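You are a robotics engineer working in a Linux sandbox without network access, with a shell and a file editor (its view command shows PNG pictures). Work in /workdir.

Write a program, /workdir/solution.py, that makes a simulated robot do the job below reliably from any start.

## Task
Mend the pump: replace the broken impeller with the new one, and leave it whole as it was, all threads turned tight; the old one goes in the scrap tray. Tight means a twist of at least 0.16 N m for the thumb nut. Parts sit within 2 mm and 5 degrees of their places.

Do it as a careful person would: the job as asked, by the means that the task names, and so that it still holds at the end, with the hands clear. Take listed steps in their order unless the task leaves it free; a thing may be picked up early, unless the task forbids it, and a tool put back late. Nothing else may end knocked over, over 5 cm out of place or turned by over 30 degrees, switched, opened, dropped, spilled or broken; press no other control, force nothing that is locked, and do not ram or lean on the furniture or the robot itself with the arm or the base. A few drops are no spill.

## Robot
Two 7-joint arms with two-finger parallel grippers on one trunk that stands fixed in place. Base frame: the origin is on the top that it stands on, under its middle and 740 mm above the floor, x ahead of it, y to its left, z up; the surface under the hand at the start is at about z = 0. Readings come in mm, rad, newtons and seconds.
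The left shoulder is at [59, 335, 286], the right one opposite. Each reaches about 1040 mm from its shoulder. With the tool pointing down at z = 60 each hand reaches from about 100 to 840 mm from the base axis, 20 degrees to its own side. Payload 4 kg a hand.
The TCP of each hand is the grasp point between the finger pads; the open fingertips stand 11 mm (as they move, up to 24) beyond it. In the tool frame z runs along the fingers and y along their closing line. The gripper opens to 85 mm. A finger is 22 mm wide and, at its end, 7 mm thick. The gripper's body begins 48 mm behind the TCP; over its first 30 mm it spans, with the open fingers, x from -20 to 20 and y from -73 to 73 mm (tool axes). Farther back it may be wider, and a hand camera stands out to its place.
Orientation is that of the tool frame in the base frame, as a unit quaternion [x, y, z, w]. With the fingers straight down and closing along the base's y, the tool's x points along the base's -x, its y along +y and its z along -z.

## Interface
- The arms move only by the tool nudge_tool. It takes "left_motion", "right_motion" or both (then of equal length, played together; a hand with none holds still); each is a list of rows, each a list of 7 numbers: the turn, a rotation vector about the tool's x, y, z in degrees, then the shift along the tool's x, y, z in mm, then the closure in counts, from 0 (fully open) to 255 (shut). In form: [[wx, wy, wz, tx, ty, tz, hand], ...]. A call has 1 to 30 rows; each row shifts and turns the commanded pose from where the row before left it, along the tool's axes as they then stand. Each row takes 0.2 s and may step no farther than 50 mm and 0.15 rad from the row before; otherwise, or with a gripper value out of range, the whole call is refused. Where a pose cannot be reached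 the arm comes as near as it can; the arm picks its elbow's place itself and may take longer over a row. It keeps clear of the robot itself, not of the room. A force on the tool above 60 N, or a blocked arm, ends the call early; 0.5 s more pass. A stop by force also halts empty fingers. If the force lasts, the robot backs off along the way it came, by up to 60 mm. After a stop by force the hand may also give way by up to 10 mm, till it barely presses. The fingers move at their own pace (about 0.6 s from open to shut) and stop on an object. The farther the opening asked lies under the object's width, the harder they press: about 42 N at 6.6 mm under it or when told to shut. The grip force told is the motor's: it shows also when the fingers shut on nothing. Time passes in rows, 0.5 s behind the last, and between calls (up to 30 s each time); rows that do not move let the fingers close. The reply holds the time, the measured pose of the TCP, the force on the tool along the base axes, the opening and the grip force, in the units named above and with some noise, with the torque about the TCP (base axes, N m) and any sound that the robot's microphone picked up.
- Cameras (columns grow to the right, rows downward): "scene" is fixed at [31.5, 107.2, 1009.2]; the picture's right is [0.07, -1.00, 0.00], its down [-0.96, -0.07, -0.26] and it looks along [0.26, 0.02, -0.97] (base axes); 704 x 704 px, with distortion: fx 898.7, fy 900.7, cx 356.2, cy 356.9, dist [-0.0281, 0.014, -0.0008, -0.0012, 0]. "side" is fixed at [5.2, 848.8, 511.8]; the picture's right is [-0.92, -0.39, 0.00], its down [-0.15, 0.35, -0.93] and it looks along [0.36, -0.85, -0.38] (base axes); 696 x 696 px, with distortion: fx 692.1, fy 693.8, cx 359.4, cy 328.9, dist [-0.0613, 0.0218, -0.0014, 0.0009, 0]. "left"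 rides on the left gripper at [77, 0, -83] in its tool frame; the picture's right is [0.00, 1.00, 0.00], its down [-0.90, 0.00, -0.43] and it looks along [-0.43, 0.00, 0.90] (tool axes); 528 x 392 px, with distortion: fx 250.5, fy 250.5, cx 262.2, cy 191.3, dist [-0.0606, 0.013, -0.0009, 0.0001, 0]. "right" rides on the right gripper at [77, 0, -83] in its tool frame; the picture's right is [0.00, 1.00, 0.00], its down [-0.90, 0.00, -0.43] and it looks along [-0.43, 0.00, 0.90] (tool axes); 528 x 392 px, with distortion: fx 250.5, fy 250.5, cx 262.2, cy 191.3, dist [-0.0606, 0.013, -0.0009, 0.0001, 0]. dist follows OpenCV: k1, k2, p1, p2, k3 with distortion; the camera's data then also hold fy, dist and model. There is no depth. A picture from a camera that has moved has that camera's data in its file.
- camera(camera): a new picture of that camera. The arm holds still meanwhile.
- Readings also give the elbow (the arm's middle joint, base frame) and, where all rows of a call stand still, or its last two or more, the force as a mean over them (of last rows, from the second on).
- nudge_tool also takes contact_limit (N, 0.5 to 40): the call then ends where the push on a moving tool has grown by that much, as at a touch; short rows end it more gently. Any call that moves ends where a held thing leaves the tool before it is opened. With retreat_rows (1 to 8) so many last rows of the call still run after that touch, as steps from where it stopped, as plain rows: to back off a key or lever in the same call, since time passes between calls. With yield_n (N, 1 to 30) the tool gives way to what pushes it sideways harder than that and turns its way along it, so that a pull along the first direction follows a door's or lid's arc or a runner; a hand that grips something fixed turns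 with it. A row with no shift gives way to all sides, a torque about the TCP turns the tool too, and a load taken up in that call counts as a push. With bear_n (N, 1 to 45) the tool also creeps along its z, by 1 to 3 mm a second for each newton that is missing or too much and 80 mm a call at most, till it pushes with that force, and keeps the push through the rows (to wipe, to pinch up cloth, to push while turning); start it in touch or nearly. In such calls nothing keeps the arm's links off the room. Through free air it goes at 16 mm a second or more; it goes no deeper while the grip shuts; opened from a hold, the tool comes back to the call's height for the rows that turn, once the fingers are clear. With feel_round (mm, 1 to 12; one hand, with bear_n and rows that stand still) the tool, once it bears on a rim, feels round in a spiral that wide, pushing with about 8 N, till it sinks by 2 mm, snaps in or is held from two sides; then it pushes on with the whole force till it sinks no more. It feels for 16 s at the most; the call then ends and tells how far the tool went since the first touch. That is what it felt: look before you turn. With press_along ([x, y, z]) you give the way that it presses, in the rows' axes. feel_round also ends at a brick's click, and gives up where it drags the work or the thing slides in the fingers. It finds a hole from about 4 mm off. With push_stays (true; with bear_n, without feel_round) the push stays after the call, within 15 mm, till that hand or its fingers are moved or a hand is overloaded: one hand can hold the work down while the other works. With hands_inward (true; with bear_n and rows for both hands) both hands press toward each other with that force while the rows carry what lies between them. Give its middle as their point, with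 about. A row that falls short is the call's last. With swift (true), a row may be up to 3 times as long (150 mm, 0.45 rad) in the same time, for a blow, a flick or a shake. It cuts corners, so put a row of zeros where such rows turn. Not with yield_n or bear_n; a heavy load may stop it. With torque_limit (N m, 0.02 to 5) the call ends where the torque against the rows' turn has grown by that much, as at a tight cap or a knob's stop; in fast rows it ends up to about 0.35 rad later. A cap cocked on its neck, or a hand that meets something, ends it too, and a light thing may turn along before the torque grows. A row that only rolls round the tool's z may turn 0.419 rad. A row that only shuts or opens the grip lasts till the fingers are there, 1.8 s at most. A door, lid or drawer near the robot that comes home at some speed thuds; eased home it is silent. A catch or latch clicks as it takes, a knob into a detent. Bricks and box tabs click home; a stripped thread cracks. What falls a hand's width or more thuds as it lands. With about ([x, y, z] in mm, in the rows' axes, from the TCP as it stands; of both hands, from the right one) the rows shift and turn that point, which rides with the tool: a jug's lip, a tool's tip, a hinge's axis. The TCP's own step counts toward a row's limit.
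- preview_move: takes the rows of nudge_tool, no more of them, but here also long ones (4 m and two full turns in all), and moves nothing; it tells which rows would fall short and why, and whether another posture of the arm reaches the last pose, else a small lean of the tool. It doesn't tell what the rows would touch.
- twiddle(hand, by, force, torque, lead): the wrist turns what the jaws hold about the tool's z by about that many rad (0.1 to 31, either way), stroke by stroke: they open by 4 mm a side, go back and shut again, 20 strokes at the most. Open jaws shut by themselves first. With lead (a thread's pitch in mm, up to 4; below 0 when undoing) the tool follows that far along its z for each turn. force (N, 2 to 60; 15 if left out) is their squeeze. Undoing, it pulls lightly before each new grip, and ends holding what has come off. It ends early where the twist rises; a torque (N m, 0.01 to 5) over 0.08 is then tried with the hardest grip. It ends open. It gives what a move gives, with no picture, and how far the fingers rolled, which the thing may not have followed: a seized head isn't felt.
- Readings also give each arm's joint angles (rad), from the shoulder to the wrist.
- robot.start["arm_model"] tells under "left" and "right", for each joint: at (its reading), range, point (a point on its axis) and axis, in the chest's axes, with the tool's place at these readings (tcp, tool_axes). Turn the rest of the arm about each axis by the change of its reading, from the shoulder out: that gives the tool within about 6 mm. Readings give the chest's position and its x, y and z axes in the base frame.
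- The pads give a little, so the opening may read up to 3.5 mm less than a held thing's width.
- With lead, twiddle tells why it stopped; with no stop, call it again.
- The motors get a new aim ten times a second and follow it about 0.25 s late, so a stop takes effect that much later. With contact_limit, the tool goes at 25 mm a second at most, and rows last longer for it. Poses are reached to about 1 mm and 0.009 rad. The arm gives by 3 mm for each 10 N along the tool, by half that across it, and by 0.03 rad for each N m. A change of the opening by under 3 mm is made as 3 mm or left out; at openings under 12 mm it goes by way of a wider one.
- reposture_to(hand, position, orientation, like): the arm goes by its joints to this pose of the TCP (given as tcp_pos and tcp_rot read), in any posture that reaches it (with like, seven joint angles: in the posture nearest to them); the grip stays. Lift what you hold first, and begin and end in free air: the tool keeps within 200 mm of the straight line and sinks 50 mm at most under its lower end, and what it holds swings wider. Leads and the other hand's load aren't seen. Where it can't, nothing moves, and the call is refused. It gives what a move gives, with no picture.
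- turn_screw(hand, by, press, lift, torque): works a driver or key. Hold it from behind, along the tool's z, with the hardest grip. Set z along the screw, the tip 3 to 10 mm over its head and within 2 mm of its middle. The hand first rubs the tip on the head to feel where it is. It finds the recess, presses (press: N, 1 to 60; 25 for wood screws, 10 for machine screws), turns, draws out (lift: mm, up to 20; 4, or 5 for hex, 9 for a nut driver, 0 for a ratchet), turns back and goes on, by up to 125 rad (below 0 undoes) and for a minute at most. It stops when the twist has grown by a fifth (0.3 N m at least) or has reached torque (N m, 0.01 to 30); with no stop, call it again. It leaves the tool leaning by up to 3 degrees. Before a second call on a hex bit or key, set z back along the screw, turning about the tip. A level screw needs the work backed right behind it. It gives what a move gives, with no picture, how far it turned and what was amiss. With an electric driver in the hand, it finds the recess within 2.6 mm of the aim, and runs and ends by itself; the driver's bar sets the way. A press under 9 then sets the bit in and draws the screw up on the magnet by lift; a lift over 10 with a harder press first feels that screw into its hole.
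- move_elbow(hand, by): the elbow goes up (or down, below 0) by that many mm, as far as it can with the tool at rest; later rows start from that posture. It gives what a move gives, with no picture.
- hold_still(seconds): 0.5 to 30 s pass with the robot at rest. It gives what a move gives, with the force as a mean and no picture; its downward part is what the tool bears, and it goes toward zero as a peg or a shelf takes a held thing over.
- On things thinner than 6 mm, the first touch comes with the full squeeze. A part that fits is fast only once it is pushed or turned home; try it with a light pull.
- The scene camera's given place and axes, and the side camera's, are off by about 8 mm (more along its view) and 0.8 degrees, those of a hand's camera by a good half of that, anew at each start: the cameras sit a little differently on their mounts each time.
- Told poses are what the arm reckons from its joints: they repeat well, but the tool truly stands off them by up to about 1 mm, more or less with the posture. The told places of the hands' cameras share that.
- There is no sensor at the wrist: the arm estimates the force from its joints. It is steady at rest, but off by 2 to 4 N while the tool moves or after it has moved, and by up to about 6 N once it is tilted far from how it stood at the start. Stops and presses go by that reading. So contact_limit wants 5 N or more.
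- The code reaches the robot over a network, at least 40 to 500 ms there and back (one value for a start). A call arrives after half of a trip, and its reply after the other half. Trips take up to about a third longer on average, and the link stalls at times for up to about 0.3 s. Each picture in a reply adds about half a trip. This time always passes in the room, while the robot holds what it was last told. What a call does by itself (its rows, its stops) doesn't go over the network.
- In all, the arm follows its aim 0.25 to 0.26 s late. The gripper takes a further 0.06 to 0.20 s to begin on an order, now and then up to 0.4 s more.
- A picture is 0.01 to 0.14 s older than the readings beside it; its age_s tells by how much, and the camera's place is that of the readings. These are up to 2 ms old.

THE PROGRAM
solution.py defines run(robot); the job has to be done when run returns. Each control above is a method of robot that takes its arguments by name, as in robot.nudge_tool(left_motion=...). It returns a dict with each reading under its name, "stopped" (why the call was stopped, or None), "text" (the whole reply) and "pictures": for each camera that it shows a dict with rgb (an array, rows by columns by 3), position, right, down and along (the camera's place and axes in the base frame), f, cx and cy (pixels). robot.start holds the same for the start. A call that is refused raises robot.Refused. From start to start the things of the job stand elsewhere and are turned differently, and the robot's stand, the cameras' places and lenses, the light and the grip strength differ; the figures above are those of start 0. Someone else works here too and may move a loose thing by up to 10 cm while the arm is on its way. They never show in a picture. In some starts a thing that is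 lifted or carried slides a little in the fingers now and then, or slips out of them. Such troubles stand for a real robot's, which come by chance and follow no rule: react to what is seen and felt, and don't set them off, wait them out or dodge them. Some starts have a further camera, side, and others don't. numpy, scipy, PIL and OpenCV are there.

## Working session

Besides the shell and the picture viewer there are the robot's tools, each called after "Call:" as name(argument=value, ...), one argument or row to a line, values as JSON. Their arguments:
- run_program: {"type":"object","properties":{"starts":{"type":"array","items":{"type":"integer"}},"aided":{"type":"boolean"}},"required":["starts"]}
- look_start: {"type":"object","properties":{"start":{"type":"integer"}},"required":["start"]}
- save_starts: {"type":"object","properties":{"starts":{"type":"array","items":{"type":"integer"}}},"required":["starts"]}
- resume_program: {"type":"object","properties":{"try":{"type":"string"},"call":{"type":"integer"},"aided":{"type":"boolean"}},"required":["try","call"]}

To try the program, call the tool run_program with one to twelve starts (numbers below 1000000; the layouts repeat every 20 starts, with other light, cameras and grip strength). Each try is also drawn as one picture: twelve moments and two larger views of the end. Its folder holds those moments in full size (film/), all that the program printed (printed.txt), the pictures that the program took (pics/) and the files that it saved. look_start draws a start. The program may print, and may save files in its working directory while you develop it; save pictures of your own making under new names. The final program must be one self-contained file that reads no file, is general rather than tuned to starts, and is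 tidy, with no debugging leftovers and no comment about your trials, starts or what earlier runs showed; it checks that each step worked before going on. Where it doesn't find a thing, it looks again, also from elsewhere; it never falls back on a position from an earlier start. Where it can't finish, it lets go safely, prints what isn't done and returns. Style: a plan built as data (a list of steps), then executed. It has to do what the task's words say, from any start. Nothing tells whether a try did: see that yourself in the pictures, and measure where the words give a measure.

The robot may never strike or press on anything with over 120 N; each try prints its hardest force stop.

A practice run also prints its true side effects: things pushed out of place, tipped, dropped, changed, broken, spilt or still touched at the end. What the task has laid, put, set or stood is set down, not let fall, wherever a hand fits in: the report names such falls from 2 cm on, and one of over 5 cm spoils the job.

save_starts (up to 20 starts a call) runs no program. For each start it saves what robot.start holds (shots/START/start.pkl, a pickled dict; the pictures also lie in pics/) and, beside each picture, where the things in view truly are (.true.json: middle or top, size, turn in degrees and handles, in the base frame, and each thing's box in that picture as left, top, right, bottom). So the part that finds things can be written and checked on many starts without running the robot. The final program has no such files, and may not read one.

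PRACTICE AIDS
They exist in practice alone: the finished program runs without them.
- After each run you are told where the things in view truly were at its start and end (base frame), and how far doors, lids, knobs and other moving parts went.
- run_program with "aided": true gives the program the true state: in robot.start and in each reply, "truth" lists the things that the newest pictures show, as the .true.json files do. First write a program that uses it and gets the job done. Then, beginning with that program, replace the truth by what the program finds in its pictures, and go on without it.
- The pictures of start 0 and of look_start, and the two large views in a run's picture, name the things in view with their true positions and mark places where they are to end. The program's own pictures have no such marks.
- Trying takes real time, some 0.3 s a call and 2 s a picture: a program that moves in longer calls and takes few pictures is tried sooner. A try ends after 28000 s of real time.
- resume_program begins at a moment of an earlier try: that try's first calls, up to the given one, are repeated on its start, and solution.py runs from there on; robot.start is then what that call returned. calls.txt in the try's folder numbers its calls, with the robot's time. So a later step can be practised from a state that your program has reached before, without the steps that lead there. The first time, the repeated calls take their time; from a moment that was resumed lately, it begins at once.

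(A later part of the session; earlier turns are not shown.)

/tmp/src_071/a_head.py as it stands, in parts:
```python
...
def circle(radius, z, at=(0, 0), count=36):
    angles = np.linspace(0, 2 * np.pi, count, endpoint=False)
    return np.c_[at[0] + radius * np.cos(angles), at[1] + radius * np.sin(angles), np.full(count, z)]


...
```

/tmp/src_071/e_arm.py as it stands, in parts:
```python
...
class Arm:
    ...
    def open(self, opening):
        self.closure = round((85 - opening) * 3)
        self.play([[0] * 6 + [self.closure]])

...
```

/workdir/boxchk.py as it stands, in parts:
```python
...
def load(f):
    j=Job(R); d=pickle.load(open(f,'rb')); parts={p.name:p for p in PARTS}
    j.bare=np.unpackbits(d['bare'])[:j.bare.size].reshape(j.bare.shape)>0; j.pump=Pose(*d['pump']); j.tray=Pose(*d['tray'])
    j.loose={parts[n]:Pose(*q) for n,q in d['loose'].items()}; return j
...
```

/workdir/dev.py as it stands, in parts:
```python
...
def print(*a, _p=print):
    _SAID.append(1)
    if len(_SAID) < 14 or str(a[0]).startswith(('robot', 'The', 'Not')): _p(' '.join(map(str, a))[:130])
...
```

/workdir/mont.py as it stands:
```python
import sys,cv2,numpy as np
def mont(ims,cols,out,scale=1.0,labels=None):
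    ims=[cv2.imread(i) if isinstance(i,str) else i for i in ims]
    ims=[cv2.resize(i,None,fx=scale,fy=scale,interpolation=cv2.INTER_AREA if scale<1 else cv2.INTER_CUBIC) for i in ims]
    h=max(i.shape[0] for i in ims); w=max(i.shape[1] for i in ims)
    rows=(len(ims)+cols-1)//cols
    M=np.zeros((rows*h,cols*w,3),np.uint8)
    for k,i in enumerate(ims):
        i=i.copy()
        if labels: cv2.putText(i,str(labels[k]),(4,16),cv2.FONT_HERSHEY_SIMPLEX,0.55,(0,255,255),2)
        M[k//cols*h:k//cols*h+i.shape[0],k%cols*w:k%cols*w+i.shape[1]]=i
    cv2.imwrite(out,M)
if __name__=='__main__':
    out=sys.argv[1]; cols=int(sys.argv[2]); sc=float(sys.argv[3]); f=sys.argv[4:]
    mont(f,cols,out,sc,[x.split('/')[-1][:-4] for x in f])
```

Call:
run_program(
  starts=[298,308,309,310,311,312,313,314,315,316,317,318],
)

```text
start 298: the program ran to its end; ended at 1785 s after 820 calls; force stops 0; side effects: none; picture: runs/073_start298/film.png
truly, at the start (base frame, mm): pump motor middle [227.0, -100.0, 61.0], turned -63.0 degrees; new impeller middle [391.0, 120.0, 8.0], turned -86.0 degrees; pump housing middle [235.0, -115.0, 97.0], turned -63.0 degrees; clamp ring middle [222.0, -90.0, 116.0], turned -63.0 degrees; lock cap middle [227.0, -100.0, 94.0], turned -63.0 degrees; thumb nut middle [278.0, -103.0, 123.0], turned -63.0 degrees; thumb nut middle [204.0, -55.0, 123.0], turned -63.0 degrees; thumb nut middle [199.0, -143.0, 123.0], turned -63.0 degrees; broken impeller middle [227.0, -100.0, 79.0], turned -63.0 degrees; scrap tray top [262.0, 91.0, 4.0], turned -86.0 degrees; wheel stand middle [531.0, -410.0, 50.0], turned 0.0 degrees; pointer post middle [450.0, -530.0, 30.0], turned 0.0 degrees; pointer nut middle [580.0, -530.0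, 10.0], turned 0.0 degrees; pump leaflet middle [589.0, 140.0, 133.0], turned -90.0 degrees; prize wedge middle [700.0, -475.0, 6.0], turned -92.0 degrees; prize wedge middle [700.0, -375.0, 6.0], turned -87.0 degrees
truly, at the end (base frame, mm): pump motor middle [227.0, -99.0, 61.0], turned -64.0 degrees; new impeller middle [228.0, -100.0, 79.0], turned -65.0 degrees; pump housing middle [234.0, -114.0, 96.0], turned -64.0 degrees; clamp ring middle [222.0, -89.0, 116.0], turned -64.0 degrees; lock cap middle [227.0, -99.0, 94.0], turned -64.0 degrees; thumb nut middle [278.0, -103.0, 123.0], turned 100.0 degrees; thumb nut middle [205.0, -54.0, 123.0], turned 94.0 degrees; thumb nut middle [199.0, -142.0, 123.0], turned 103.0 degrees; broken impeller middle [262.0, 92.0, 12.0], turned -105.0 degrees; scrap tray top [262.0, 91.0, 4.0], turned -86.0 degrees; scrap tray middle [262.0, 91.0, 11.0], turned -86.0 degrees; small tier middle [310.0, 195.0, 12.0], turned -90.0 degrees; fountain base middle [338.0, 490.0, 40.0], turned -90.0 degrees; auger middle [230.0, 640.0, 79.0], turned -70.0 degrees; switch knob middle [220.0, 215.0, 9.0], turned -20.0 degrees; crown middle [415.0, 190.0, 9.0], turned -90.0 degrees
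The pump is mended.

start 308: the program ran to its end; ended at 1899 s after 838 calls; force stops 0; side effects: none; picture: runs/073_start308/film.png
truly, at the start (base frame, mm): pump motor middle [227.0, -105.0, 61.0], turned -99.0 degrees; new impeller middle [385.0, -158.0, 8.0], turned -17.0 degrees; pump housing middle [224.0, -122.0, 97.0], turned -99.0 degrees; clamp ring middle [228.0, -94.0, 116.0], turned -99.0 degrees; lock cap middle [227.0, -105.0, 94.0], turned -99.0 degrees; thumb nut middle [266.0, -137.0, 123.0], turned -99.0 degrees; thumb nut middle [235.0, -55.0, 123.0], turned -99.0 degrees; thumb nut middle [179.0, -124.0, 123.0], turned -99.0 degrees; broken impeller middle [227.0, -105.0, 79.0], turned -99.0 degrees; scrap tray top [268.0, 78.0, 4.0], turned -96.0 degrees; pump leaflet middle [589.0, 140.0, 133.0], turned -90.0 degrees; pointer post middle [450.0, -530.0, 30.0], turned 0.0 degrees; wheel stand middle [531.0, -410.0, 50.0], turned 0.0 degrees; wheel disc middle [290.0, -395.0, 16.0], turned 14.0 degrees; pointer middle [325.0, -530.0, 5.0], turned 6.0 degrees; prize wheel leaflet middle [675.0, -186.0, 133.0], turned 0.0 degrees
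truly, at the end (base frame, mm): pump motor middle [229.0, -105.0, 61.0], turned -100.0 degrees; new impeller middle [229.0, -106.0, 79.0], turned -41.0 degrees; pump housing middle [226.0, -122.0, 96.0], turned -101.0 degrees; clamp ring middle [231.0, -95.0, 116.0], turned -100.0 degrees; lock cap middle [229.0, -105.0, 94.0], turned -100.0 degrees; thumb nut middle [268.0, -138.0, 123.0], turned 93.0 degrees; thumb nut middle [237.0, -55.0, 123.0], turned 62.0 degrees; thumb nut middle [181.0, -123.0, 123.0], turned 96.0 degrees; broken impeller middle [268.0, 78.0, 12.0], turned -105.0 degrees; scrap tray top [268.0, 78.0, 4.0], turned -96.0 degrees; scrap tray middle [268.0, 78.0, 11.0], turned -96.0 degrees; small tier middle [310.0, 195.0, 12.0], turned -90.0 degrees; fountain base middle [337.0, 490.0, 40.0], turned -90.0 degrees; switch knob middle [220.0, 215.0, 9.0], turned -20.0 degrees; auger middle [230.0, 640.0, 79.0], turned -70.0 degrees; crown middle [415.0, 190.0, 9.0], turned -90.0 degrees
The pump is mended.

start 309: the program ran to its end; ended at 1894 s after 763 calls; force stops 0; side effects: none; picture: runs/073_start309/film.png
truly, at the start (base frame, mm): pump motor middle [245.0, 5.0, 61.0], turned -93.0 degrees; new impeller middle [281.0, -181.0, 8.0], turned -164.0 degrees; coin trap middle [245.0, 5.0, 86.0], turned -93.0 degrees; pump housing middle [244.0, -11.0, 97.0], turned -93.0 degrees; clamp ring middle [246.0, 17.0, 116.0], turned -93.0 degrees; lock cap middle [245.0, 5.0, 94.0], turned -93.0 degrees; thumb nut middle [287.0, -23.0, 123.0], turned -93.0 degrees; thumb nut middle [248.0, 56.0, 123.0], turned -93.0 degrees; thumb nut middle [199.0, -18.0, 123.0], turned -93.0 degrees; broken impeller middle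 [245.0, 5.0, 79.0], turned -93.0 degrees; scrap tray top [182.0, 157.0, 4.0], turned -96.0 degrees; small tier middle [310.0, 245.0, 12.0], turned -90.0 degrees; crown middle [415.0, 240.0, 9.0], turned -90.0 degrees; switch knob middle [220.0, 265.0, 9.0], turned -20.0 degrees; pump leaflet middle [589.0, 190.0, 133.0], turned -90.0 degrees; scrap tray middle [182.0, 157.0, 11.0], turned -96.0 degrees
truly, at the end (base frame, mm): pump motor middle [245.0, 5.0, 61.0], turned -94.0 degrees; new impeller middle [281.0, -181.0, 8.0], turned -164.0 degrees; coin trap middle [245.0, 5.0, 86.0], turned -94.0 degrees; pump housing middle [244.0, -12.0, 97.0], turned -94.0 degrees; clamp ring middle [246.0, 16.0, 117.0], turned -94.0 degrees; lock cap middle [245.0, 5.0, 94.0], turned -94.0 degrees; thumb nut middle [536.0, -105.0, 15.0], turned -11.0 degrees; thumb nut middle [249.0, 56.0, 123.0], turned -94.0 degrees; thumb nut middle [200.0, -18.0, 123.0], turned -94.0 degrees; broken impeller middle [245.0, 5.0, 79.0], turned -94.0 degrees; scrap tray top [182.0, 157.0, 4.0], turned -96.0 degrees; fountain base middle [338.0, 540.0, 40.0], turned -90.0 degrees; medium tier middle [253.0, 370.0, 13.0], turned -90.0 degrees; auger middle [230.0, 690.0, 79.0], turned -70.0 degrees; large tier middle [400.0, 360.0, 13.0], turned -90.0 degrees; prize wheel leaflet middle [675.0, -137.0, 133.0], turned 0.0 degrees
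Could not unscrew thumb nut 1: the fingers are empty
Could not put things right: the thumb nut 1 is not to be seen
Could not put things right: the thumb nut 1 is not to be seen
Could not put things right: the thumb nut 1 is not to be seen
Could not unscrew thumb nut 1: the hand cannot get at the thumb nut 1
Could not put things right: the thumb nut 1 is not to be seen
Could not put things right: the thumb nut 1 is not to be seen
Could not put things right: the thumb nut 1 is not to be seen
Could not unscrew thumb nut 1: the hand cannot get at the thumb nut 1
Could not put things right: the thumb nut 1 is not to be seen
Could not put things right: the thumb nut 1 is not to be seen
Could not put things right: the thumb nut 1 is not to be seen
Could not unscrew thumb nut 1: the hand cannot get at the thumb nut 1
Could not put things right: the thumb nut 1 is not to be seen
Could not put things right: the thumb nut 1 is not to be seen
Could not put things right: the thumb nut 1 is not to be seen
Not done: unscrew thumb nut 1; unscrew thumb nut 2; unscrew thumb nut 3; take off the clamp ring; take off the housing; take off the coin trap; take off the lock cap; put the broken impeller in the scrap tray; put on the new impeller; put on the lock cap; put on the coin trap; put on the housing; put on the clamp ring; screw on thumb nut 3; screw on thumb nut 2; screw on thumb nut 1; tighten thumb nut 1; tighten thumb nut 2; tighten thumb nut 3; tighten thumb nut 1 once more; tighten thumb nut 2 once more; tighten thumb nut 3 once more; slide the pump back to where it stood; see that thumb nut 1 sits in its place; see that thumb nut 2 sits in its place; see that thumb nut 3 sits in its place; see that the broken impeller is in the tray; take the hand away

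start 310: the program ran to its end; ended at 1689 s after 840 calls; force stops 0; side effects: none; picture: runs/073_start310/film.png
truly, at the start (base frame, mm): pump motor middle [282.0, -60.0, 61.0], turned -78.0 degrees; new impeller middle [142.0, -152.0, 8.0], turned 59.0 degrees; coin trap middle [282.0, -60.0, 86.0], turned -78.0 degrees; pump housing middle [285.0, -76.0, 97.0], turned -78.0 degrees; clamp ring middle [279.0, -49.0, 116.0], turned -78.0 degrees; lock cap middle [282.0, -60.0, 94.0], turned -78.0 degrees; thumb nut middle [330.0, -76.0, 123.0], turned -78.0 degrees; thumb nut middle [271.0, -10.0, 123.0], turned -78.0 degrees; thumb nut middle [244.0, -94.0, 123.0], turned -78.0 degrees; broken impeller middle [282.0, -60.0, 79.0], turned -78.0 degrees; scrap tray top [255.0, 100.0, 4.0], turned -90.0 degrees; pump leaflet middle [589.0, 140.0, 133.0], turned -90.0 degrees; wheel disc middle [290.0, -395.0, 16.0], turned 14.0 degrees; crown middle [415.0, 190.0, 9.0], turned -90.0 degrees; small tier middle [310.0, 195.0, 12.0], turned -90.0 degrees; scrap tray middle [255.0, 100.0, 11.0], turned -90.0 degrees
truly, at the end (base frame, mm): pump motor middle [282.0, -58.0, 61.0], turned -77.0 degrees; new impeller middle [282.0, -58.0, 79.0], turned 103.0 degrees; coin trap middle [282.0, -58.0, 86.0], turned -76.0 degrees; pump housing middle [286.0, -74.0, 96.0], turned -77.0 degrees; clamp ring middle [279.0, -47.0, 116.0], turned -77.0 degrees; lock cap middle [282.0, -58.0, 94.0], turned -77.0 degrees; thumb nut middle [330.0, -72.0, 123.0], turned 74.0 degrees; thumb nut middle [270.0, -8.0, 123.0], turned 97.0 degrees; thumb nut middle [245.0, -93.0, 123.0], turned 91.0 degrees; broken impeller middle [254.0, 99.0, 12.0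], turned -105.0 degrees; scrap tray top [255.0, 100.0, 4.0], turned -90.0 degrees; scrap tray middle [255.0, 100.0, 11.0], turned -90.0 degrees; small tier middle [310.0, 195.0, 12.0], turned -90.0 degrees; fountain base middle [337.0, 490.0, 40.0], turned -90.0 degrees; switch knob middle [220.0, 215.0, 9.0], turned -20.0 degrees; crown middle [415.0, 190.0, 9.0], turned -90.0 degrees
The pump is mended.

start 311: the program ran to its end; ended at 1941 s after 959 calls; force stops 0; side effects: none; picture: runs/073_start311/film.png
truly, at the start (base frame, mm): pump motor middle [367.0, -189.0, 61.0], turned -90.0 degrees; new impeller middle [116.0, -210.0, 8.0], turned -139.0 degrees; coin trap middle [367.0, -189.0, 86.0], turned -90.0 degrees; pump housing middle [367.0, -206.0, 97.0], turned -90.0 degrees; clamp ring middle [367.0, -178.0, 116.0], turned -90.0 degrees; lock cap middle [367.0, -189.0, 94.0], turned -90.0 degrees; thumb nut middle [411.0, -215.0, 123.0], turned -90.0 degrees; thumb nut middle [367.0, -138.0, 123.0], turned -90.0 degrees; thumb nut middle [323.0, -215.0, 123.0], turned -90.0 degrees; broken impeller middle [367.0, -189.0, 79.0], turned -90.0 degrees; scrap tray top [146.0, -77.0, 4.0], turned -138.0 degrees; wheel stand middle [531.0, -460.0, 50.0], turned 0.0 degrees; pointer post middle [450.0, -580.0, 30.0], turned 0.0 degrees; wheel disc middle [290.0, -445.0, 16.0], turned 14.0 degrees; pointer middle [325.0, -580.0, 5.0], turned 6.0 degrees; pointer nut middle [580.0, -580.0, 10.0], turned 0.0 degrees
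truly, at the end (base frame, mm): pump motor middle [368.0, -189.0, 61.0], turned -90.0 degrees; coin trap middle [368.0, -188.0, 86.0], turned -90.0 degrees; pump housing middle [367.0, -205.0, 96.0], turned -90.0 degrees; clamp ring middle [367.0, -177.0, 116.0], turned -90.0 degrees; lock cap middle [368.0, -189.0, 94.0], turned -90.0 degrees; thumb nut middle [412.0, -214.0, 123.0], turned 64.0 degrees; thumb nut middle [368.0, -138.0, 123.0], turned 91.0 degrees; thumb nut middle [324.0, -214.0, 123.0], turned 80.0 degrees; broken impeller middle [145.0, -78.0, 12.0], turned -15.0 degrees; scrap tray top [146.0, -77.0, 4.0], turned -138.0 degrees; scrap tray middle [146.0, -77.0, 11.0], turned -138.0 degrees; small tier middle [310.0, 145.0, 12.0], turned -90.0 degrees; switch knob middle [220.0, 165.0, 9.0], turned -20.0 degrees; auger middle [230.0, 590.0, 79.0], turned -70.0 degrees; crown middle [415.0, 140.0, 9.0], turned -90.0 degrees; fountain base middle [338.0, 440.0, 40.0], turned -90.0 degrees
Could not put on the new impeller: the hand cannot get at the new impeller
The pump is mended.

start 312: the program ran to its end; ended at 1959 s after 876 calls; force stops 0; side effects: none; picture: runs/073_start312/film.png
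truly, at the start (base frame, mm): pump motor middle [364.0, -69.0, 61.0], turned -91.0 degrees; new impeller middle [182.0, -3.0, 8.0], turned 6.0 degrees; coin trap middle [364.0, -69.0, 86.0], turned -91.0 degrees; pump housing middle [364.0, -85.0, 97.0], turned -91.0 degrees; clamp ring middle [364.0, -57.0, 116.0], turned -91.0 degrees; lock cap middle [364.0, -69.0, 94.0], turned -91.0 degrees; thumb nut middle [408.0, -95.0, 123.0], turned -91.0 degrees; thumb nut middle [364.0, -18.0, 123.0], turned -91.0 degrees; thumb nut middle [319.0, -94.0, 123.0], turned -91.0 degrees; broken impeller middle [364.0, -69.0, 79.0], turned -91.0 degrees; scrap tray top [193.0, 115.0, 4.0], turned -107.0 degrees; pump leaflet middle [589.0, 140.0, 133.0], turned -90.0 degrees; crown middle [415.0, 190.0, 9.0], turned -90.0 degrees; small tier middle [310.0, 195.0, 12.0], turned -90.0 degrees; scrap tray middle [193.0, 115.0, 11.0], turned -107.0 degrees; switch knob middle [220.0, 215.0, 9.0], turned -20.0 degrees
truly, at the end (base frame, mm): pump motor middle [366.0, -69.0, 61.0], turned -91.0 degrees; new impeller middle [366.0, -69.0, 79.0], turned -30.0 degrees; coin trap middle [366.0, -69.0, 86.0], turned -91.0 degrees; pump housing middle [365.0, -86.0, 96.0], turned -91.0 degrees; clamp ring middle [366.0, -58.0, 116.0], turned -91.0 degrees; lock cap middle [366.0, -69.0, 94.0], turned -90.0 degrees; thumb nut middle [410.0, -95.0, 123.0], turned 49.0 degrees; thumb nut middle [366.0, -18.0, 123.0], turned 105.0 degrees; thumb nut middle [321.0, -94.0, 123.0], turned 26.0 degrees; broken impeller middle [192.0, 116.0, 12.0], turned -119.0 degrees; scrap tray top [193.0, 115.0, 4.0], turned -107.0 degrees; scrap tray middle [193.0, 115.0, 11.0], turned -107.0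 degrees; small tier middle [310.0, 195.0, 12.0], turned -90.0 degrees; fountain base middle [338.0, 490.0, 40.0], turned -90.0 degrees; switch knob middle [220.0, 215.0, 9.0], turned -20.0 degrees; auger middle [230.0, 640.0, 79.0], turned -70.0 degrees
The pump is mended.

start 313: the program ran to its end; ended at 2349 s after 1053 calls; force stops 0; side effects: none; picture: runs/073_start313/film.png
truly, at the start (base frame, mm): pump motor middle [355.0, 46.0, 61.0], turned -94.0 degrees; new impeller middle [389.0, -127.0, 8.0], turned 38.0 degrees; coin trap middle [355.0, 46.0, 86.0], turned -94.0 degrees; pump housing middle [354.0, 30.0, 97.0], turned -94.0 degrees; clamp ring middle [356.0, 58.0, 116.0], turned -94.0 degrees; lock cap middle [355.0, 46.0, 94.0], turned -94.0 degrees; thumb nut middle [397.0, 18.0, 123.0], turned -94.0 degrees; thumb nut middle [359.0, 97.0, 123.0], turned -94.0 degrees; thumb nut middle [309.0, 24.0, 123.0], turned -94.0 degrees; broken impeller middle [355.0, 46.0, 79.0], turned -94.0 degrees; scrap tray top [145.0, 36.0, 4.0], turned -109.0 degrees; pump leaflet middle [589.0, 140.0, 133.0], turned -90.0 degrees; crown middle [415.0, 190.0, 9.0], turned -90.0 degrees; small tier middle [310.0, 195.0, 12.0], turned -90.0 degrees; large tier middle [400.0, 310.0, 13.0], turned -90.0 degrees; switch knob middle [220.0, 215.0, 9.0], turned -20.0 degrees
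truly, at the end (base frame, mm): pump motor middle [356.0, 48.0, 61.0], turned -95.0 degrees; new impeller middle [356.0, 47.0, 79.0], turned 25.0 degrees; coin trap middle [356.0, 47.0, 86.0], turned -95.0 degrees; pump housing middle [355.0, 31.0, 96.0], turned -94.0 degrees; clamp ring middle [356.0, 59.0, 116.0], turned -94.0 degrees; lock cap middle [356.0, 48.0, 94.0], turned -94.0 degrees; thumb nut middle [398.0, 19.0, 123.0], turned 49.0 degrees; thumb nut middle [360.0, 99.0, 123.0], turned 65.0 degrees; thumb nut middle [310.0, 26.0, 123.0], turned 131.0 degrees; broken impeller middle [145.0, 35.0, 12.0], turned -151.0 degrees; scrap tray top [145.0, 36.0, 4.0], turned -109.0 degrees; scrap tray middle [145.0, 36.0, 11.0], turned -109.0 degrees; small tier middle [310.0, 195.0, 12.0], turned -90.0 degrees; fountain base middle [337.0, 490.0, 40.0], turned -90.0 degrees; switch knob middle [220.0, 215.0, 9.0], turned -20.0 degrees; crown middle [415.0, 190.0, 9.0], turned -90.0 degrees
Could not unscrew thumb nut 3: the fingers are empty
Could not unscrew thumb nut 3: the fingers are empty
The pump is mended.

start 314: the program ran to its end; ended at 1932 s after 811 calls; force stops 0; side effects: none; picture: runs/073_start314/film.png
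truly, at the start (base frame, mm): pump motor middle [187.0, -25.0, 61.0], turned -89.0 degrees; new impeller middle [388.0, -111.0, 8.0], turned 61.0 degrees; pump housing middle [187.0, -42.0, 97.0], turned -89.0 degrees; clamp ring middle [187.0, -14.0, 116.0], turned -89.0 degrees; lock cap middle [187.0, -25.0, 94.0], turned -89.0 degrees; thumb nut middle [232.0, -50.0, 123.0], turned -89.0 degrees; thumb nut middle [186.0, 25.0, 123.0], turned -89.0 degrees; thumb nut middle [143.0, -52.0, 123.0], turned -89.0 degrees; broken impeller middle [187.0, -25.0, 79.0], turned -89.0 degrees; scrap tray top [352.0, 125.0, 4.0], turned -61.0 degrees; pump leaflet middle [589.0, 190.0, 133.0], turned -90.0 degrees; wheel stand middle [531.0, -360.0, 50.0], turned 0.0 degrees; crown middle [415.0, 240.0, 9.0], turned -90.0 degrees; scrap tray middle [352.0, 125.0, 11.0], turned -61.0 degrees; prize wheel leaflet middle [675.0, -137.0, 133.0], turned 0.0 degrees; pointer post middle [450.0, -480.0, 30.0], turned 0.0 degrees
truly, at the end (base frame, mm): pump motor middle [186.0, -23.0, 61.0], turned -88.0 degrees; new impeller middle [186.0, -24.0, 79.0], turned 32.0 degrees; pump housing middle [186.0, -40.0, 96.0], turned -88.0 degrees; clamp ring middle [185.0, -12.0, 116.0], turned -88.0 degrees; lock cap middle [186.0, -23.0, 94.0], turned -87.0 degrees; thumb nut middle [231.0, -47.0, 123.0], turned 55.0 degrees; thumb nut middle [184.0, 28.0, 123.0], turned 88.0 degrees; thumb nut middle [143.0, -50.0, 123.0], turned 49.0 degrees; broken impeller middle [351.0, 124.0, 12.0], turned -120.0 degrees; scrap tray top [352.0, 125.0, 4.0], turned -61.0 degrees; scrap tray middle [352.0, 125.0, 11.0], turned -61.0 degrees; medium tier middle [253.0, 370.0, 13.0], turned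 -90.0 degrees; fountain base middle [338.0, 540.0, 40.0], turned -90.0 degrees; small tier middle [310.0, 245.0, 12.0], turned -90.0 degrees; auger middle [230.0, 690.0, 79.0], turned -70.0 degrees; large tier middle [400.0, 360.0, 13.0], turned -90.0 degrees
The pump is mended.

start 315: the program ran to its end; ended at 1899 s after 849 calls; force stops 0; side effects: none; picture: runs/073_start315/film.png
truly, at the start (base frame, mm): pump motor middle [324.0, -104.0, 61.0], turned -94.0 degrees; new impeller middle [159.0, 8.0, 8.0], turned -111.0 degrees; coin trap middle [324.0, -104.0, 86.0], turned -94.0 degrees; pump housing middle [323.0, -120.0, 97.0], turned -94.0 degrees; clamp ring middle [325.0, -92.0, 116.0], turned -94.0 degrees; lock cap middle [324.0, -104.0, 94.0], turned -94.0 degrees; thumb nut middle [366.0, -132.0, 123.0], turned -94.0 degrees; thumb nut middle [327.0, -53.0, 123.0], turned -94.0 degrees; thumb nut middle [278.0, -126.0, 123.0], turned -94.0 degrees; broken impeller middle [324.0, -104.0, 79.0], turned -94.0 degrees; scrap tray top [189.0, 121.0, 4.0], turned -111.0 degrees; pump leaflet middle [589.0, 140.0, 133.0], turned -90.0 degrees; wheel disc middle [290.0, -395.0, 16.0], turned 14.0 degrees; crown middle [415.0, 190.0, 9.0], turned -90.0 degrees; small tier middle [310.0, 195.0, 12.0], turned -90.0 degrees; wheel stand middle [531.0, -410.0, 50.0], turned 0.0 degrees
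truly, at the end (base frame, mm): pump motor middle [323.0, -103.0, 61.0], turned -95.0 degrees; new impeller middle [323.0, -103.0, 79.0], turned -95.0 degrees; coin trap middle [323.0, -103.0, 86.0], turned -95.0 degrees; pump housing middle [321.0, -120.0, 96.0], turned -95.0 degrees; clamp ring middle [324.0, -92.0, 116.0], turned -95.0 degrees; lock cap middle [323.0, -103.0, 94.0], turned -95.0 degrees; thumb nut middle [365.0, -132.0, 123.0], turned 52.0 degrees; thumb nut middle [327.0, -52.0, 123.0], turned 74.0 degrees; thumb nut middle [277.0, -125.0, 123.0], turned 86.0 degrees; broken impeller middle [189.0, 122.0, 12.0], turned -120.0 degrees; scrap tray top [189.0, 121.0, 4.0], turned -111.0 degrees; scrap tray middle [189.0, 121.0, 11.0], turned -111.0 degrees; small tier middle [310.0, 195.0, 12.0], turned -90.0 degrees; fountain base middle [337.0, 490.0, 40.0], turned -90.0 degrees; auger middle [230.0, 640.0, 79.0], turned -70.0 degrees; switch knob middle [220.0, 215.0, 9.0], turned -20.0 degrees
The pump is mended.

start 316: the program ran to its end; ended at 1702 s after 829 calls; force stops 0; side effects: none; picture: runs/073_start316/film.png
truly, at the start (base frame, mm): pump motor middle [309.0, -58.0, 61.0], turned -84.0 degrees; new impeller middle [316.0, -232.0, 8.0], turned -31.0 degrees; coin trap middle [309.0, -58.0, 86.0], turned -84.0 degrees; pump housing middle [311.0, -75.0, 97.0], turned -84.0 degrees; clamp ring middle [308.0, -47.0, 116.0], turned -84.0 degrees; lock cap middle [309.0, -58.0, 94.0], turned -84.0 degrees; thumb nut middle [356.0, -80.0, 123.0], turned -84.0 degrees; thumb nut middle [304.0, -8.0, 123.0], turned -84.0 degrees; thumb nut middle [268.0, -88.0, 123.0], turned -84.0 degrees; broken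 impeller middle [309.0, -58.0, 79.0], turned -84.0 degrees; scrap tray top [147.0, 62.0, 4.0], turned -75.0 degrees; pump leaflet middle [589.0, 140.0, 133.0], turned -90.0 degrees; wheel disc middle [290.0, -395.0, 16.0], turned 14.0 degrees; crown middle [415.0, 190.0, 9.0], turned -90.0 degrees; small tier middle [310.0, 195.0, 12.0], turned -90.0 degrees; wheel stand middle [531.0, -410.0, 50.0], turned 0.0 degrees
truly, at the end (base frame, mm): pump motor middle [309.0, -58.0, 61.0], turned -84.0 degrees; new impeller middle [309.0, -58.0, 79.0], turned -26.0 degrees; coin trap middle [309.0, -58.0, 86.0], turned -84.0 degrees; pump housing middle [311.0, -74.0, 96.0], turned -84.0 degrees; clamp ring middle [308.0, -46.0, 116.0], turned -84.0 degrees; lock cap middle [309.0, -58.0, 94.0], turned -84.0 degrees; thumb nut middle [356.0, -78.0, 123.0], turned 56.0 degrees; thumb nut middle [303.0, -7.0, 123.0], turned 92.0 degrees; thumb nut middle [268.0, -88.0, 123.0], turned 88.0 degrees; broken impeller middle [148.0, 63.0, 12.0], turned -135.0 degrees; scrap tray top [147.0, 62.0, 4.0], turned -75.0 degrees; scrap tray middle [147.0, 62.0, 11.0], turned -75.0 degrees; small tier middle [310.0, 195.0, 12.0], turned -90.0 degrees; fountain base middle [337.0, 490.0, 40.0], turned -90.0 degrees; switch knob middle [220.0, 215.0, 9.0], turned -20.0 degrees; crown middle [415.0, 190.0, 9.0], turned -90.0 degrees
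The pump is mended.

start 317: the program ran to its end; ended at 1910 s after 831 calls; force stops 0; side effects: none; picture: runs/073_start317/film.png
truly, at the start (base frame, mm): pump motor middle [241.0, 4.0, 61.0], turned -72.0 degrees; new impeller middle [396.0, 156.0, 8.0], turned -25.0 degrees; coin trap middle [241.0, 4.0, 86.0], turned -72.0 degrees; pump housing middle [246.0, -11.0, 97.0], turned -72.0 degrees; clamp ring middle [237.0, 15.0, 116.0], turned -72.0 degrees; lock cap middle [241.0, 4.0, 94.0], turned -72.0 degrees; thumb nut middle [291.0, -6.0, 123.0], turned -72.0 degrees; thumb nut middle [225.0, 53.0, 123.0], turned -72.0 degrees; thumb nut middle [207.0, -34.0, 123.0], turned -72.0 degrees; broken impeller middle [241.0, 4.0, 79.0], turned -72.0 degrees; scrap tray top [182.0, 184.0, 4.0], turned -57.0 degrees; pump leaflet middle [589.0, 240.0, 133.0], turned -90.0 degrees; small tier middle [310.0, 295.0, 12.0], turned -90.0 degrees; crown middle [415.0, 290.0, 9.0], turned -90.0 degrees; scrap tray middle [182.0, 184.0, 11.0], turned -57.0 degrees; wheel disc middle [290.0, -295.0, 16.0], turned 14.0 degrees
truly, at the end (base frame, mm): pump motor middle [242.0, 6.0, 61.0], turned -72.0 degrees; new impeller middle [243.0, 6.0, 79.0], turned -12.0 degrees; coin trap middle [243.0, 6.0, 86.0], turned -73.0 degrees; pump housing middle [248.0, -10.0, 96.0], turned -73.0 degrees; clamp ring middle [239.0, 17.0, 116.0], turned -73.0 degrees; lock cap middle [242.0, 6.0, 94.0], turned -72.0 degrees; thumb nut middle [292.0, -5.0, 123.0], turned 73.0 degrees; thumb nut middle [227.0, 55.0, 123.0], turned 100.0 degrees; thumb nut middle [208.0, -32.0, 123.0], turned 175.0 degrees; broken impeller middle [182.0, 184.0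, 12.0], turned -90.0 degrees; scrap tray top [182.0, 184.0, 4.0], turned -57.0 degrees; scrap tray middle [182.0, 184.0, 11.0], turned -57.0 degrees; medium tier middle [253.0, 420.0, 13.0], turned -90.0 degrees; wheel disc middle [290.0, -295.0, 16.0], turned 14.0 degrees; large tier middle [400.0, 410.0, 13.0], turned -90.0 degrees; fountain base middle [337.0, 590.0, 40.0], turned -90.0 degrees
The pump is mended.

start 318: the program ran to its end; ended at 1864 s after 820 calls; force stops 0; side effects: none; picture: runs/073_start318/film.png
truly, at the start (base frame, mm): pump motor middle [227.0, -100.0, 61.0], turned -63.0 degrees; new impeller middle [391.0, 120.0, 8.0], turned -86.0 degrees; pump housing middle [235.0, -115.0, 97.0], turned -63.0 degrees; clamp ring middle [222.0, -90.0, 116.0], turned -63.0 degrees; lock cap middle [227.0, -100.0, 94.0], turned -63.0 degrees; thumb nut middle [278.0, -103.0, 123.0], turned -63.0 degrees; thumb nut middle [204.0, -55.0, 123.0], turned -63.0 degrees; thumb nut middle [199.0, -143.0, 123.0], turned -63.0 degrees; broken impeller middle [227.0, -100.0, 79.0], turned -63.0 degrees; scrap tray top [262.0, 91.0, 4.0], turned -86.0 degrees; wheel stand middle [531.0, -410.0, 50.0], turned 0.0 degrees; wheel disc middle [290.0, -395.0, 16.0], turned 14.0 degrees; pointer post middle [450.0, -530.0, 30.0], turned 0.0 degrees; pump leaflet middle [589.0, 140.0, 133.0], turned -90.0 degrees; pointer middle [325.0, -530.0, 5.0], turned 6.0 degrees; prize wheel leaflet middle [675.0, -187.0, 133.0], turned 0.0 degrees
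truly, at the end (base frame, mm): pump motor middle [228.0, -100.0, 61.0], turned -62.0 degrees; new impeller middle [227.0, -100.0, 79.0], turned -63.0 degrees; pump housing middle [235.0, -114.0, 96.0], turned -62.0 degrees; clamp ring middle [222.0, -89.0, 116.0], turned -62.0 degrees; lock cap middle [228.0, -100.0, 94.0], turned -62.0 degrees; thumb nut middle [279.0, -102.0, 123.0], turned 108.0 degrees; thumb nut middle [204.0, -55.0, 123.0], turned 105.0 degrees; thumb nut middle [200.0, -143.0, 123.0], turned 106.0 degrees; broken impeller middle [263.0, 92.0, 12.0], turned -105.0 degrees; scrap tray top [262.0, 91.0, 4.0], turned -86.0 degrees; scrap tray middle [262.0, 91.0, 11.0], turned -86.0 degrees; small tier middle [310.0, 195.0, 12.0], turned -90.0 degrees; fountain base middle [338.0, 490.0, 40.0], turned -90.0 degrees; switch knob middle [220.0, 215.0, 9.0], turned -20.0 degrees; crown middle [415.0, 190.0, 9.0], turned -90.0 degrees; medium tier middle [253.0, 320.0, 13.0], turned -90.0 degrees
The pump is mended.
```

```bash
cd /workdir && cp solution.py /tmp/solution_073.py && rm -rf /tmp/src_073 && cp -r src /tmp/src_073 && cmp solution.py runs/073_start309/solution.py && cat src/f_room.py && ls runs/073_start309/pics | grep right.png | cut -c1-3 | head -60 | tr '\n' ' '
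```

```text
# ---------------------------------------------------------------- room to move

CELL = 2.5
FLOOR = np.stack(np.meshgrid(np.arange(-100, 600, CELL), np.arange(-480, 420, CELL), [0.0], indexing='ij'),
                 axis=-1)[:, :, 0]
BACK = 460                  # what stands beyond this x is taken to be as tall as a leaflet
CLUTTER_TOP, LEAFLET_TOP = 45, 275
SHOULDER = np.array([60, 330])
ROBOT = [cylinder(55, 0, 60), cylinder(40, 0, 105, (45, 0)), cylinder(27, 0, 999),
         cylinder(50, 0, 999, SHOULDER), cylinder(50, 0, 999, SHOULDER * (1, -1))]


def cell_of(points):
    cells = np.round((points[..., :2] - FLOOR[0, 0, :2]) / CELL).astype(int)
    return tuple(np.moveaxis(np.clip(cells, 0, np.array(FLOOR.shape[:2]) - 1), -1, 0))


def footprint(solid, grow=0):
    mask = np.zeros(FLOOR.shape[:2], np.uint8)
    cv2.fillConvexPoly(mask, cv2.convexHull(np.stack(cell_of(solid)[::-1], axis=1).astype(np.int32)), 1)
    return cv2.dilate(mask, cv2.getStructuringElement(cv2.MORPH_ELLIPSE, (2 * grow + 1,) * 2)) > 0


def bare_mat(view):
    """The cells of the floor that a view shows, from well above, as bare mat."""
    rays = FLOOR - view.camera.pos
    steep = np.hypot(rays[..., 0], rays[..., 1]) < -1.1 * rays[..., 2]
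    pixels = view.project(FLOOR[steep])
    bare = np.zeros_like(steep)
    bare[steep] = view.shows(pixels) & view.at(ndimage.binary_opening(view.share('mat') > 0.5, iterations=3), pixels)
    return bare


def hand_balls(opening):
    """Balls (x, y, z, radius) that hold the hand, its camera and the wrist, in the tool frame."""
    tip, half = fingertip(opening), opening / 2
    finger = [(5, half + 3, tip - 5, 6), (5, half + 6, tip - 18, 8), (3, half + 11, tip - 32, 12),
              (3, half + 17, tip - 48, 15), (9, 55 + half / 4, -62, 10), (9, 58, -95, 11), (6, 28, -70, 20)]
    fingers = np.concatenate([np.multiply(finger, (x, y, 1, 1)) for x in (1, -1) for y in (1, -1)])
    return np.r_[fingers, [(0, 0, -105, 42), (0, 0, -160, 46), (0, 0, -220, 50),
                           (84, 0, -93, 34), (50, 0, -180, 36), (-38, 0, -100, 26)]]


class Room:
    """What stands on the table, as a map of heights."""

    def __init__(self, bare, solids):
        heights = np.where(bare, 0, np.where(FLOOR[..., 0] > BACK, LEAFLET_TOP, CLUTTER_TOP))
        for solid in ROBOT + solids:
            heights = np.maximum(heights, footprint(solid) * int(np.ceil(solid[:, 2].max())))
        self.levels = [(top, CELL * (ndimage.distance_transform_edt(heights < top) - 0.5))
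                       for top in np.unique(heights[heights > 0])]

    def gap(self, centres, radii):
        """For each set of balls, how near it comes to anything."""
        cells = cell_of(centres)
        gaps = [np.hypot(np.maximum(distance[cells], 0), np.maximum(centres[..., 2] - top, 0))
                for top, distance in self.levels]
        return (np.min(gaps, axis=0) - radii).min(axis=-1)

    def hand_gap(self, stances, opening):
        balls = hand_balls(opening)
        turned = np.einsum('sij,bj->sbi', attitude(stances[:, 3], stances[:, 4]), balls[:, :3])
        return self.gap(stances[:, None, :3] + turned, balls[:, 3])

    def floor_gap(self, solid):
        """The gap round a convex solid that stands on the floor."""
        return self.levels[0][1][footprint(solid)].min()

    def solids_gap(self, solids, shifts):
        """The gap round these solids if they stand on the floor, for each shift of them."""
        middles = np.array([solid.mean(axis=0) * (1, 1, 0) for solid in solids])
        radii = [np.linalg.norm((solid - middle)[:, :2], axis=1).max() for solid, middle in zip(solids, middles)]
        return self.gap(shifts[:, None] + middles, np.array(radii))


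000 008 011 013 016 018 021 023 028 032 079 107 109 117 119 122 124 127 129 131 133 136 138 140 142 145 148 150 153 155 157 159 163 165 168 171 173 176 178 184 186 189 191 193 195 198 200 202 204 206 208 211 213 217 219 223 225 227 229 231 
```

View /workdir/runs/073_start309/film.png

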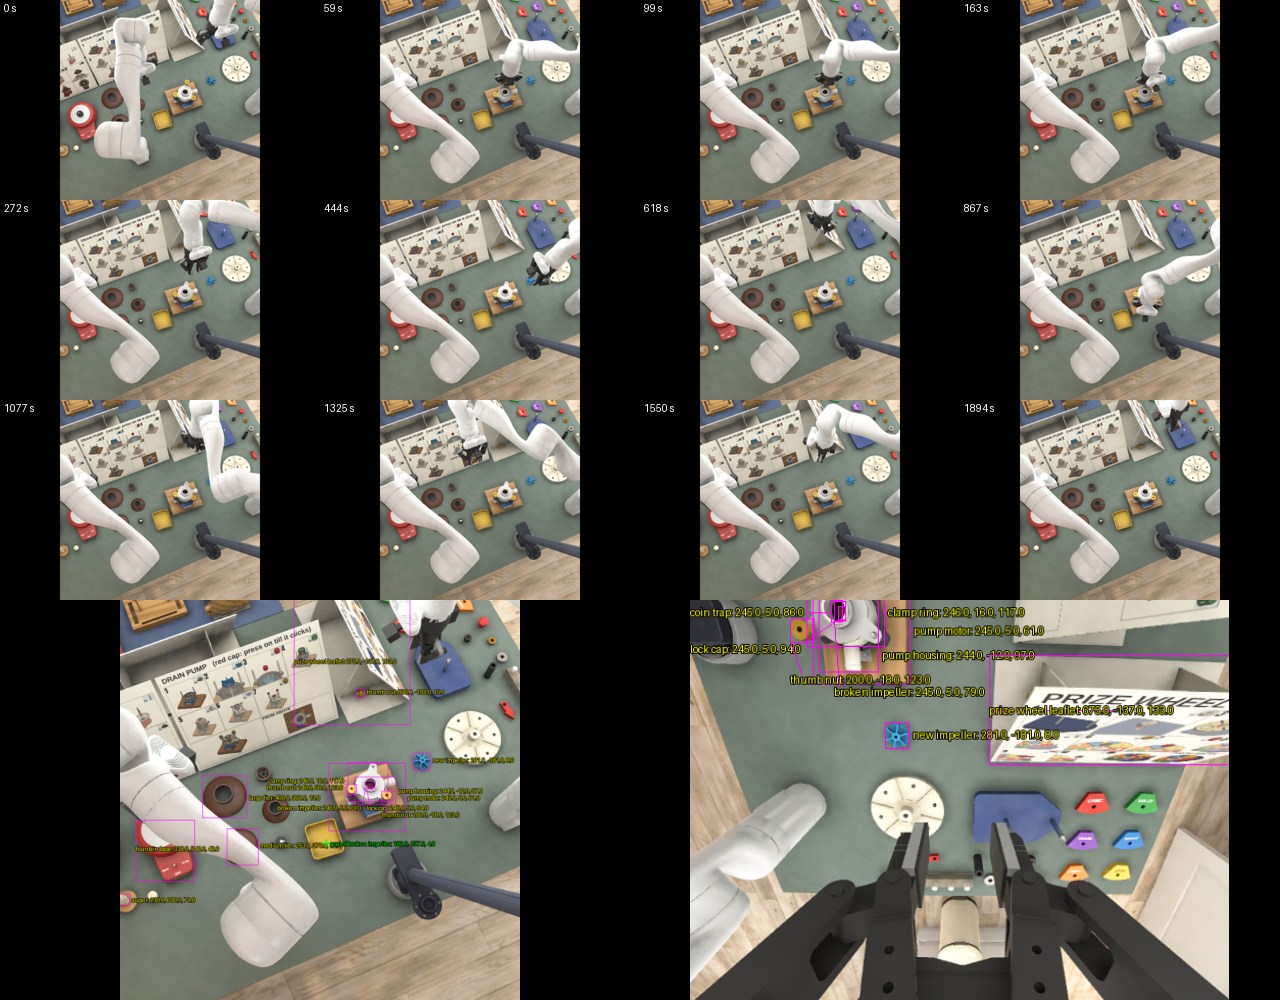

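```bash
cd /workdir && p=runs/073_start309/pics && python - <<'E'
import json,glob,cv2,numpy as np
from mont import mont
p='runs/073_start309/pics/'
N=np.array([536,-105,15.]); out=[]
for f in sorted(glob.glob(p+'*_right.png'))[10:45]:
    j=json.load(open(f[:-4]+'.json'))
    d=N-np.array(j['position']); z=d@j['along']
    if z<=0: continue
    u=j['cx']+j['f']*(d@j['right'])/z; v=j['cy']+j['f']*(d@j['down'])/z
    if 10<u<518 and 10<v<382:
        im=cv2.imread(f); cv2.circle(im,(int(u),int(v)),22,(255,0,255),1); out.append((f[-13:-10],im,np.round(j['position'])))
for o in out: print(o[0],o[2])
pick=out[:9]
mont([o[1] for o in pick],3,'v/a.png',0.85,[o[0] for o in pick])
E
sed -n 78,96p runs/073_start309/calls.txt | tr '\n' ';'
```

```text
107 [211. -21. 231.]
109 [211. -21. 245.]
117 [221.  15. 311.]
119 [337.  35. 313.]
124 [238.  23. 294.]
127 [354.  43. 295.]
133 [331.  57. 342.]
136 [228. -31. 424.]
138 [200. -46. 424.]
140 [329. -52. 306.]
142 [444. -31. 346.]
145 [ 444. -149.  346.]
148 [337. 110. 424.]
150 [349. -12. 307.]
153 [514.  11. 426.]
155 [ 515. -109.  426.]
157 [241. 194. 424.]
159 [349. -96. 309.]
163 [524. -37. 430.]
165 [ 525. -154.  430.]
168 [ 357. -190.  424.]
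171 [ 270. -186.  425.]
173 [ 339. -125.  306.]
176 [515. -66. 426.]
178 [ 515. -184.  426.]
184 [220.  15. 312.]
186 [338.  35. 312.]
191 [238.  23. 294.]
193 [354.  44. 295.]
78 210.8 s nudge_tool;79 211.9 s nudge_tool;80 217.4 s nudge_tool;81 217.6 s camera;82 219.3 s nudge_tool;83 219.5 s camera;84 221.8 s nudge_tool;85 223.1 s nudge_tool;86 224.0 s nudge_tool;87 226.8 s nudge_tool;88 229.7 s reposture_to;89 233.6 s nudge_tool;90 233.8 s camera;91 237.8 s nudge_tool;92 238.0 s camera;93 241.9 s nudge_tool;94 242.1 s camera;95 250.5 s nudge_tool;96 250.8 s camera;
```

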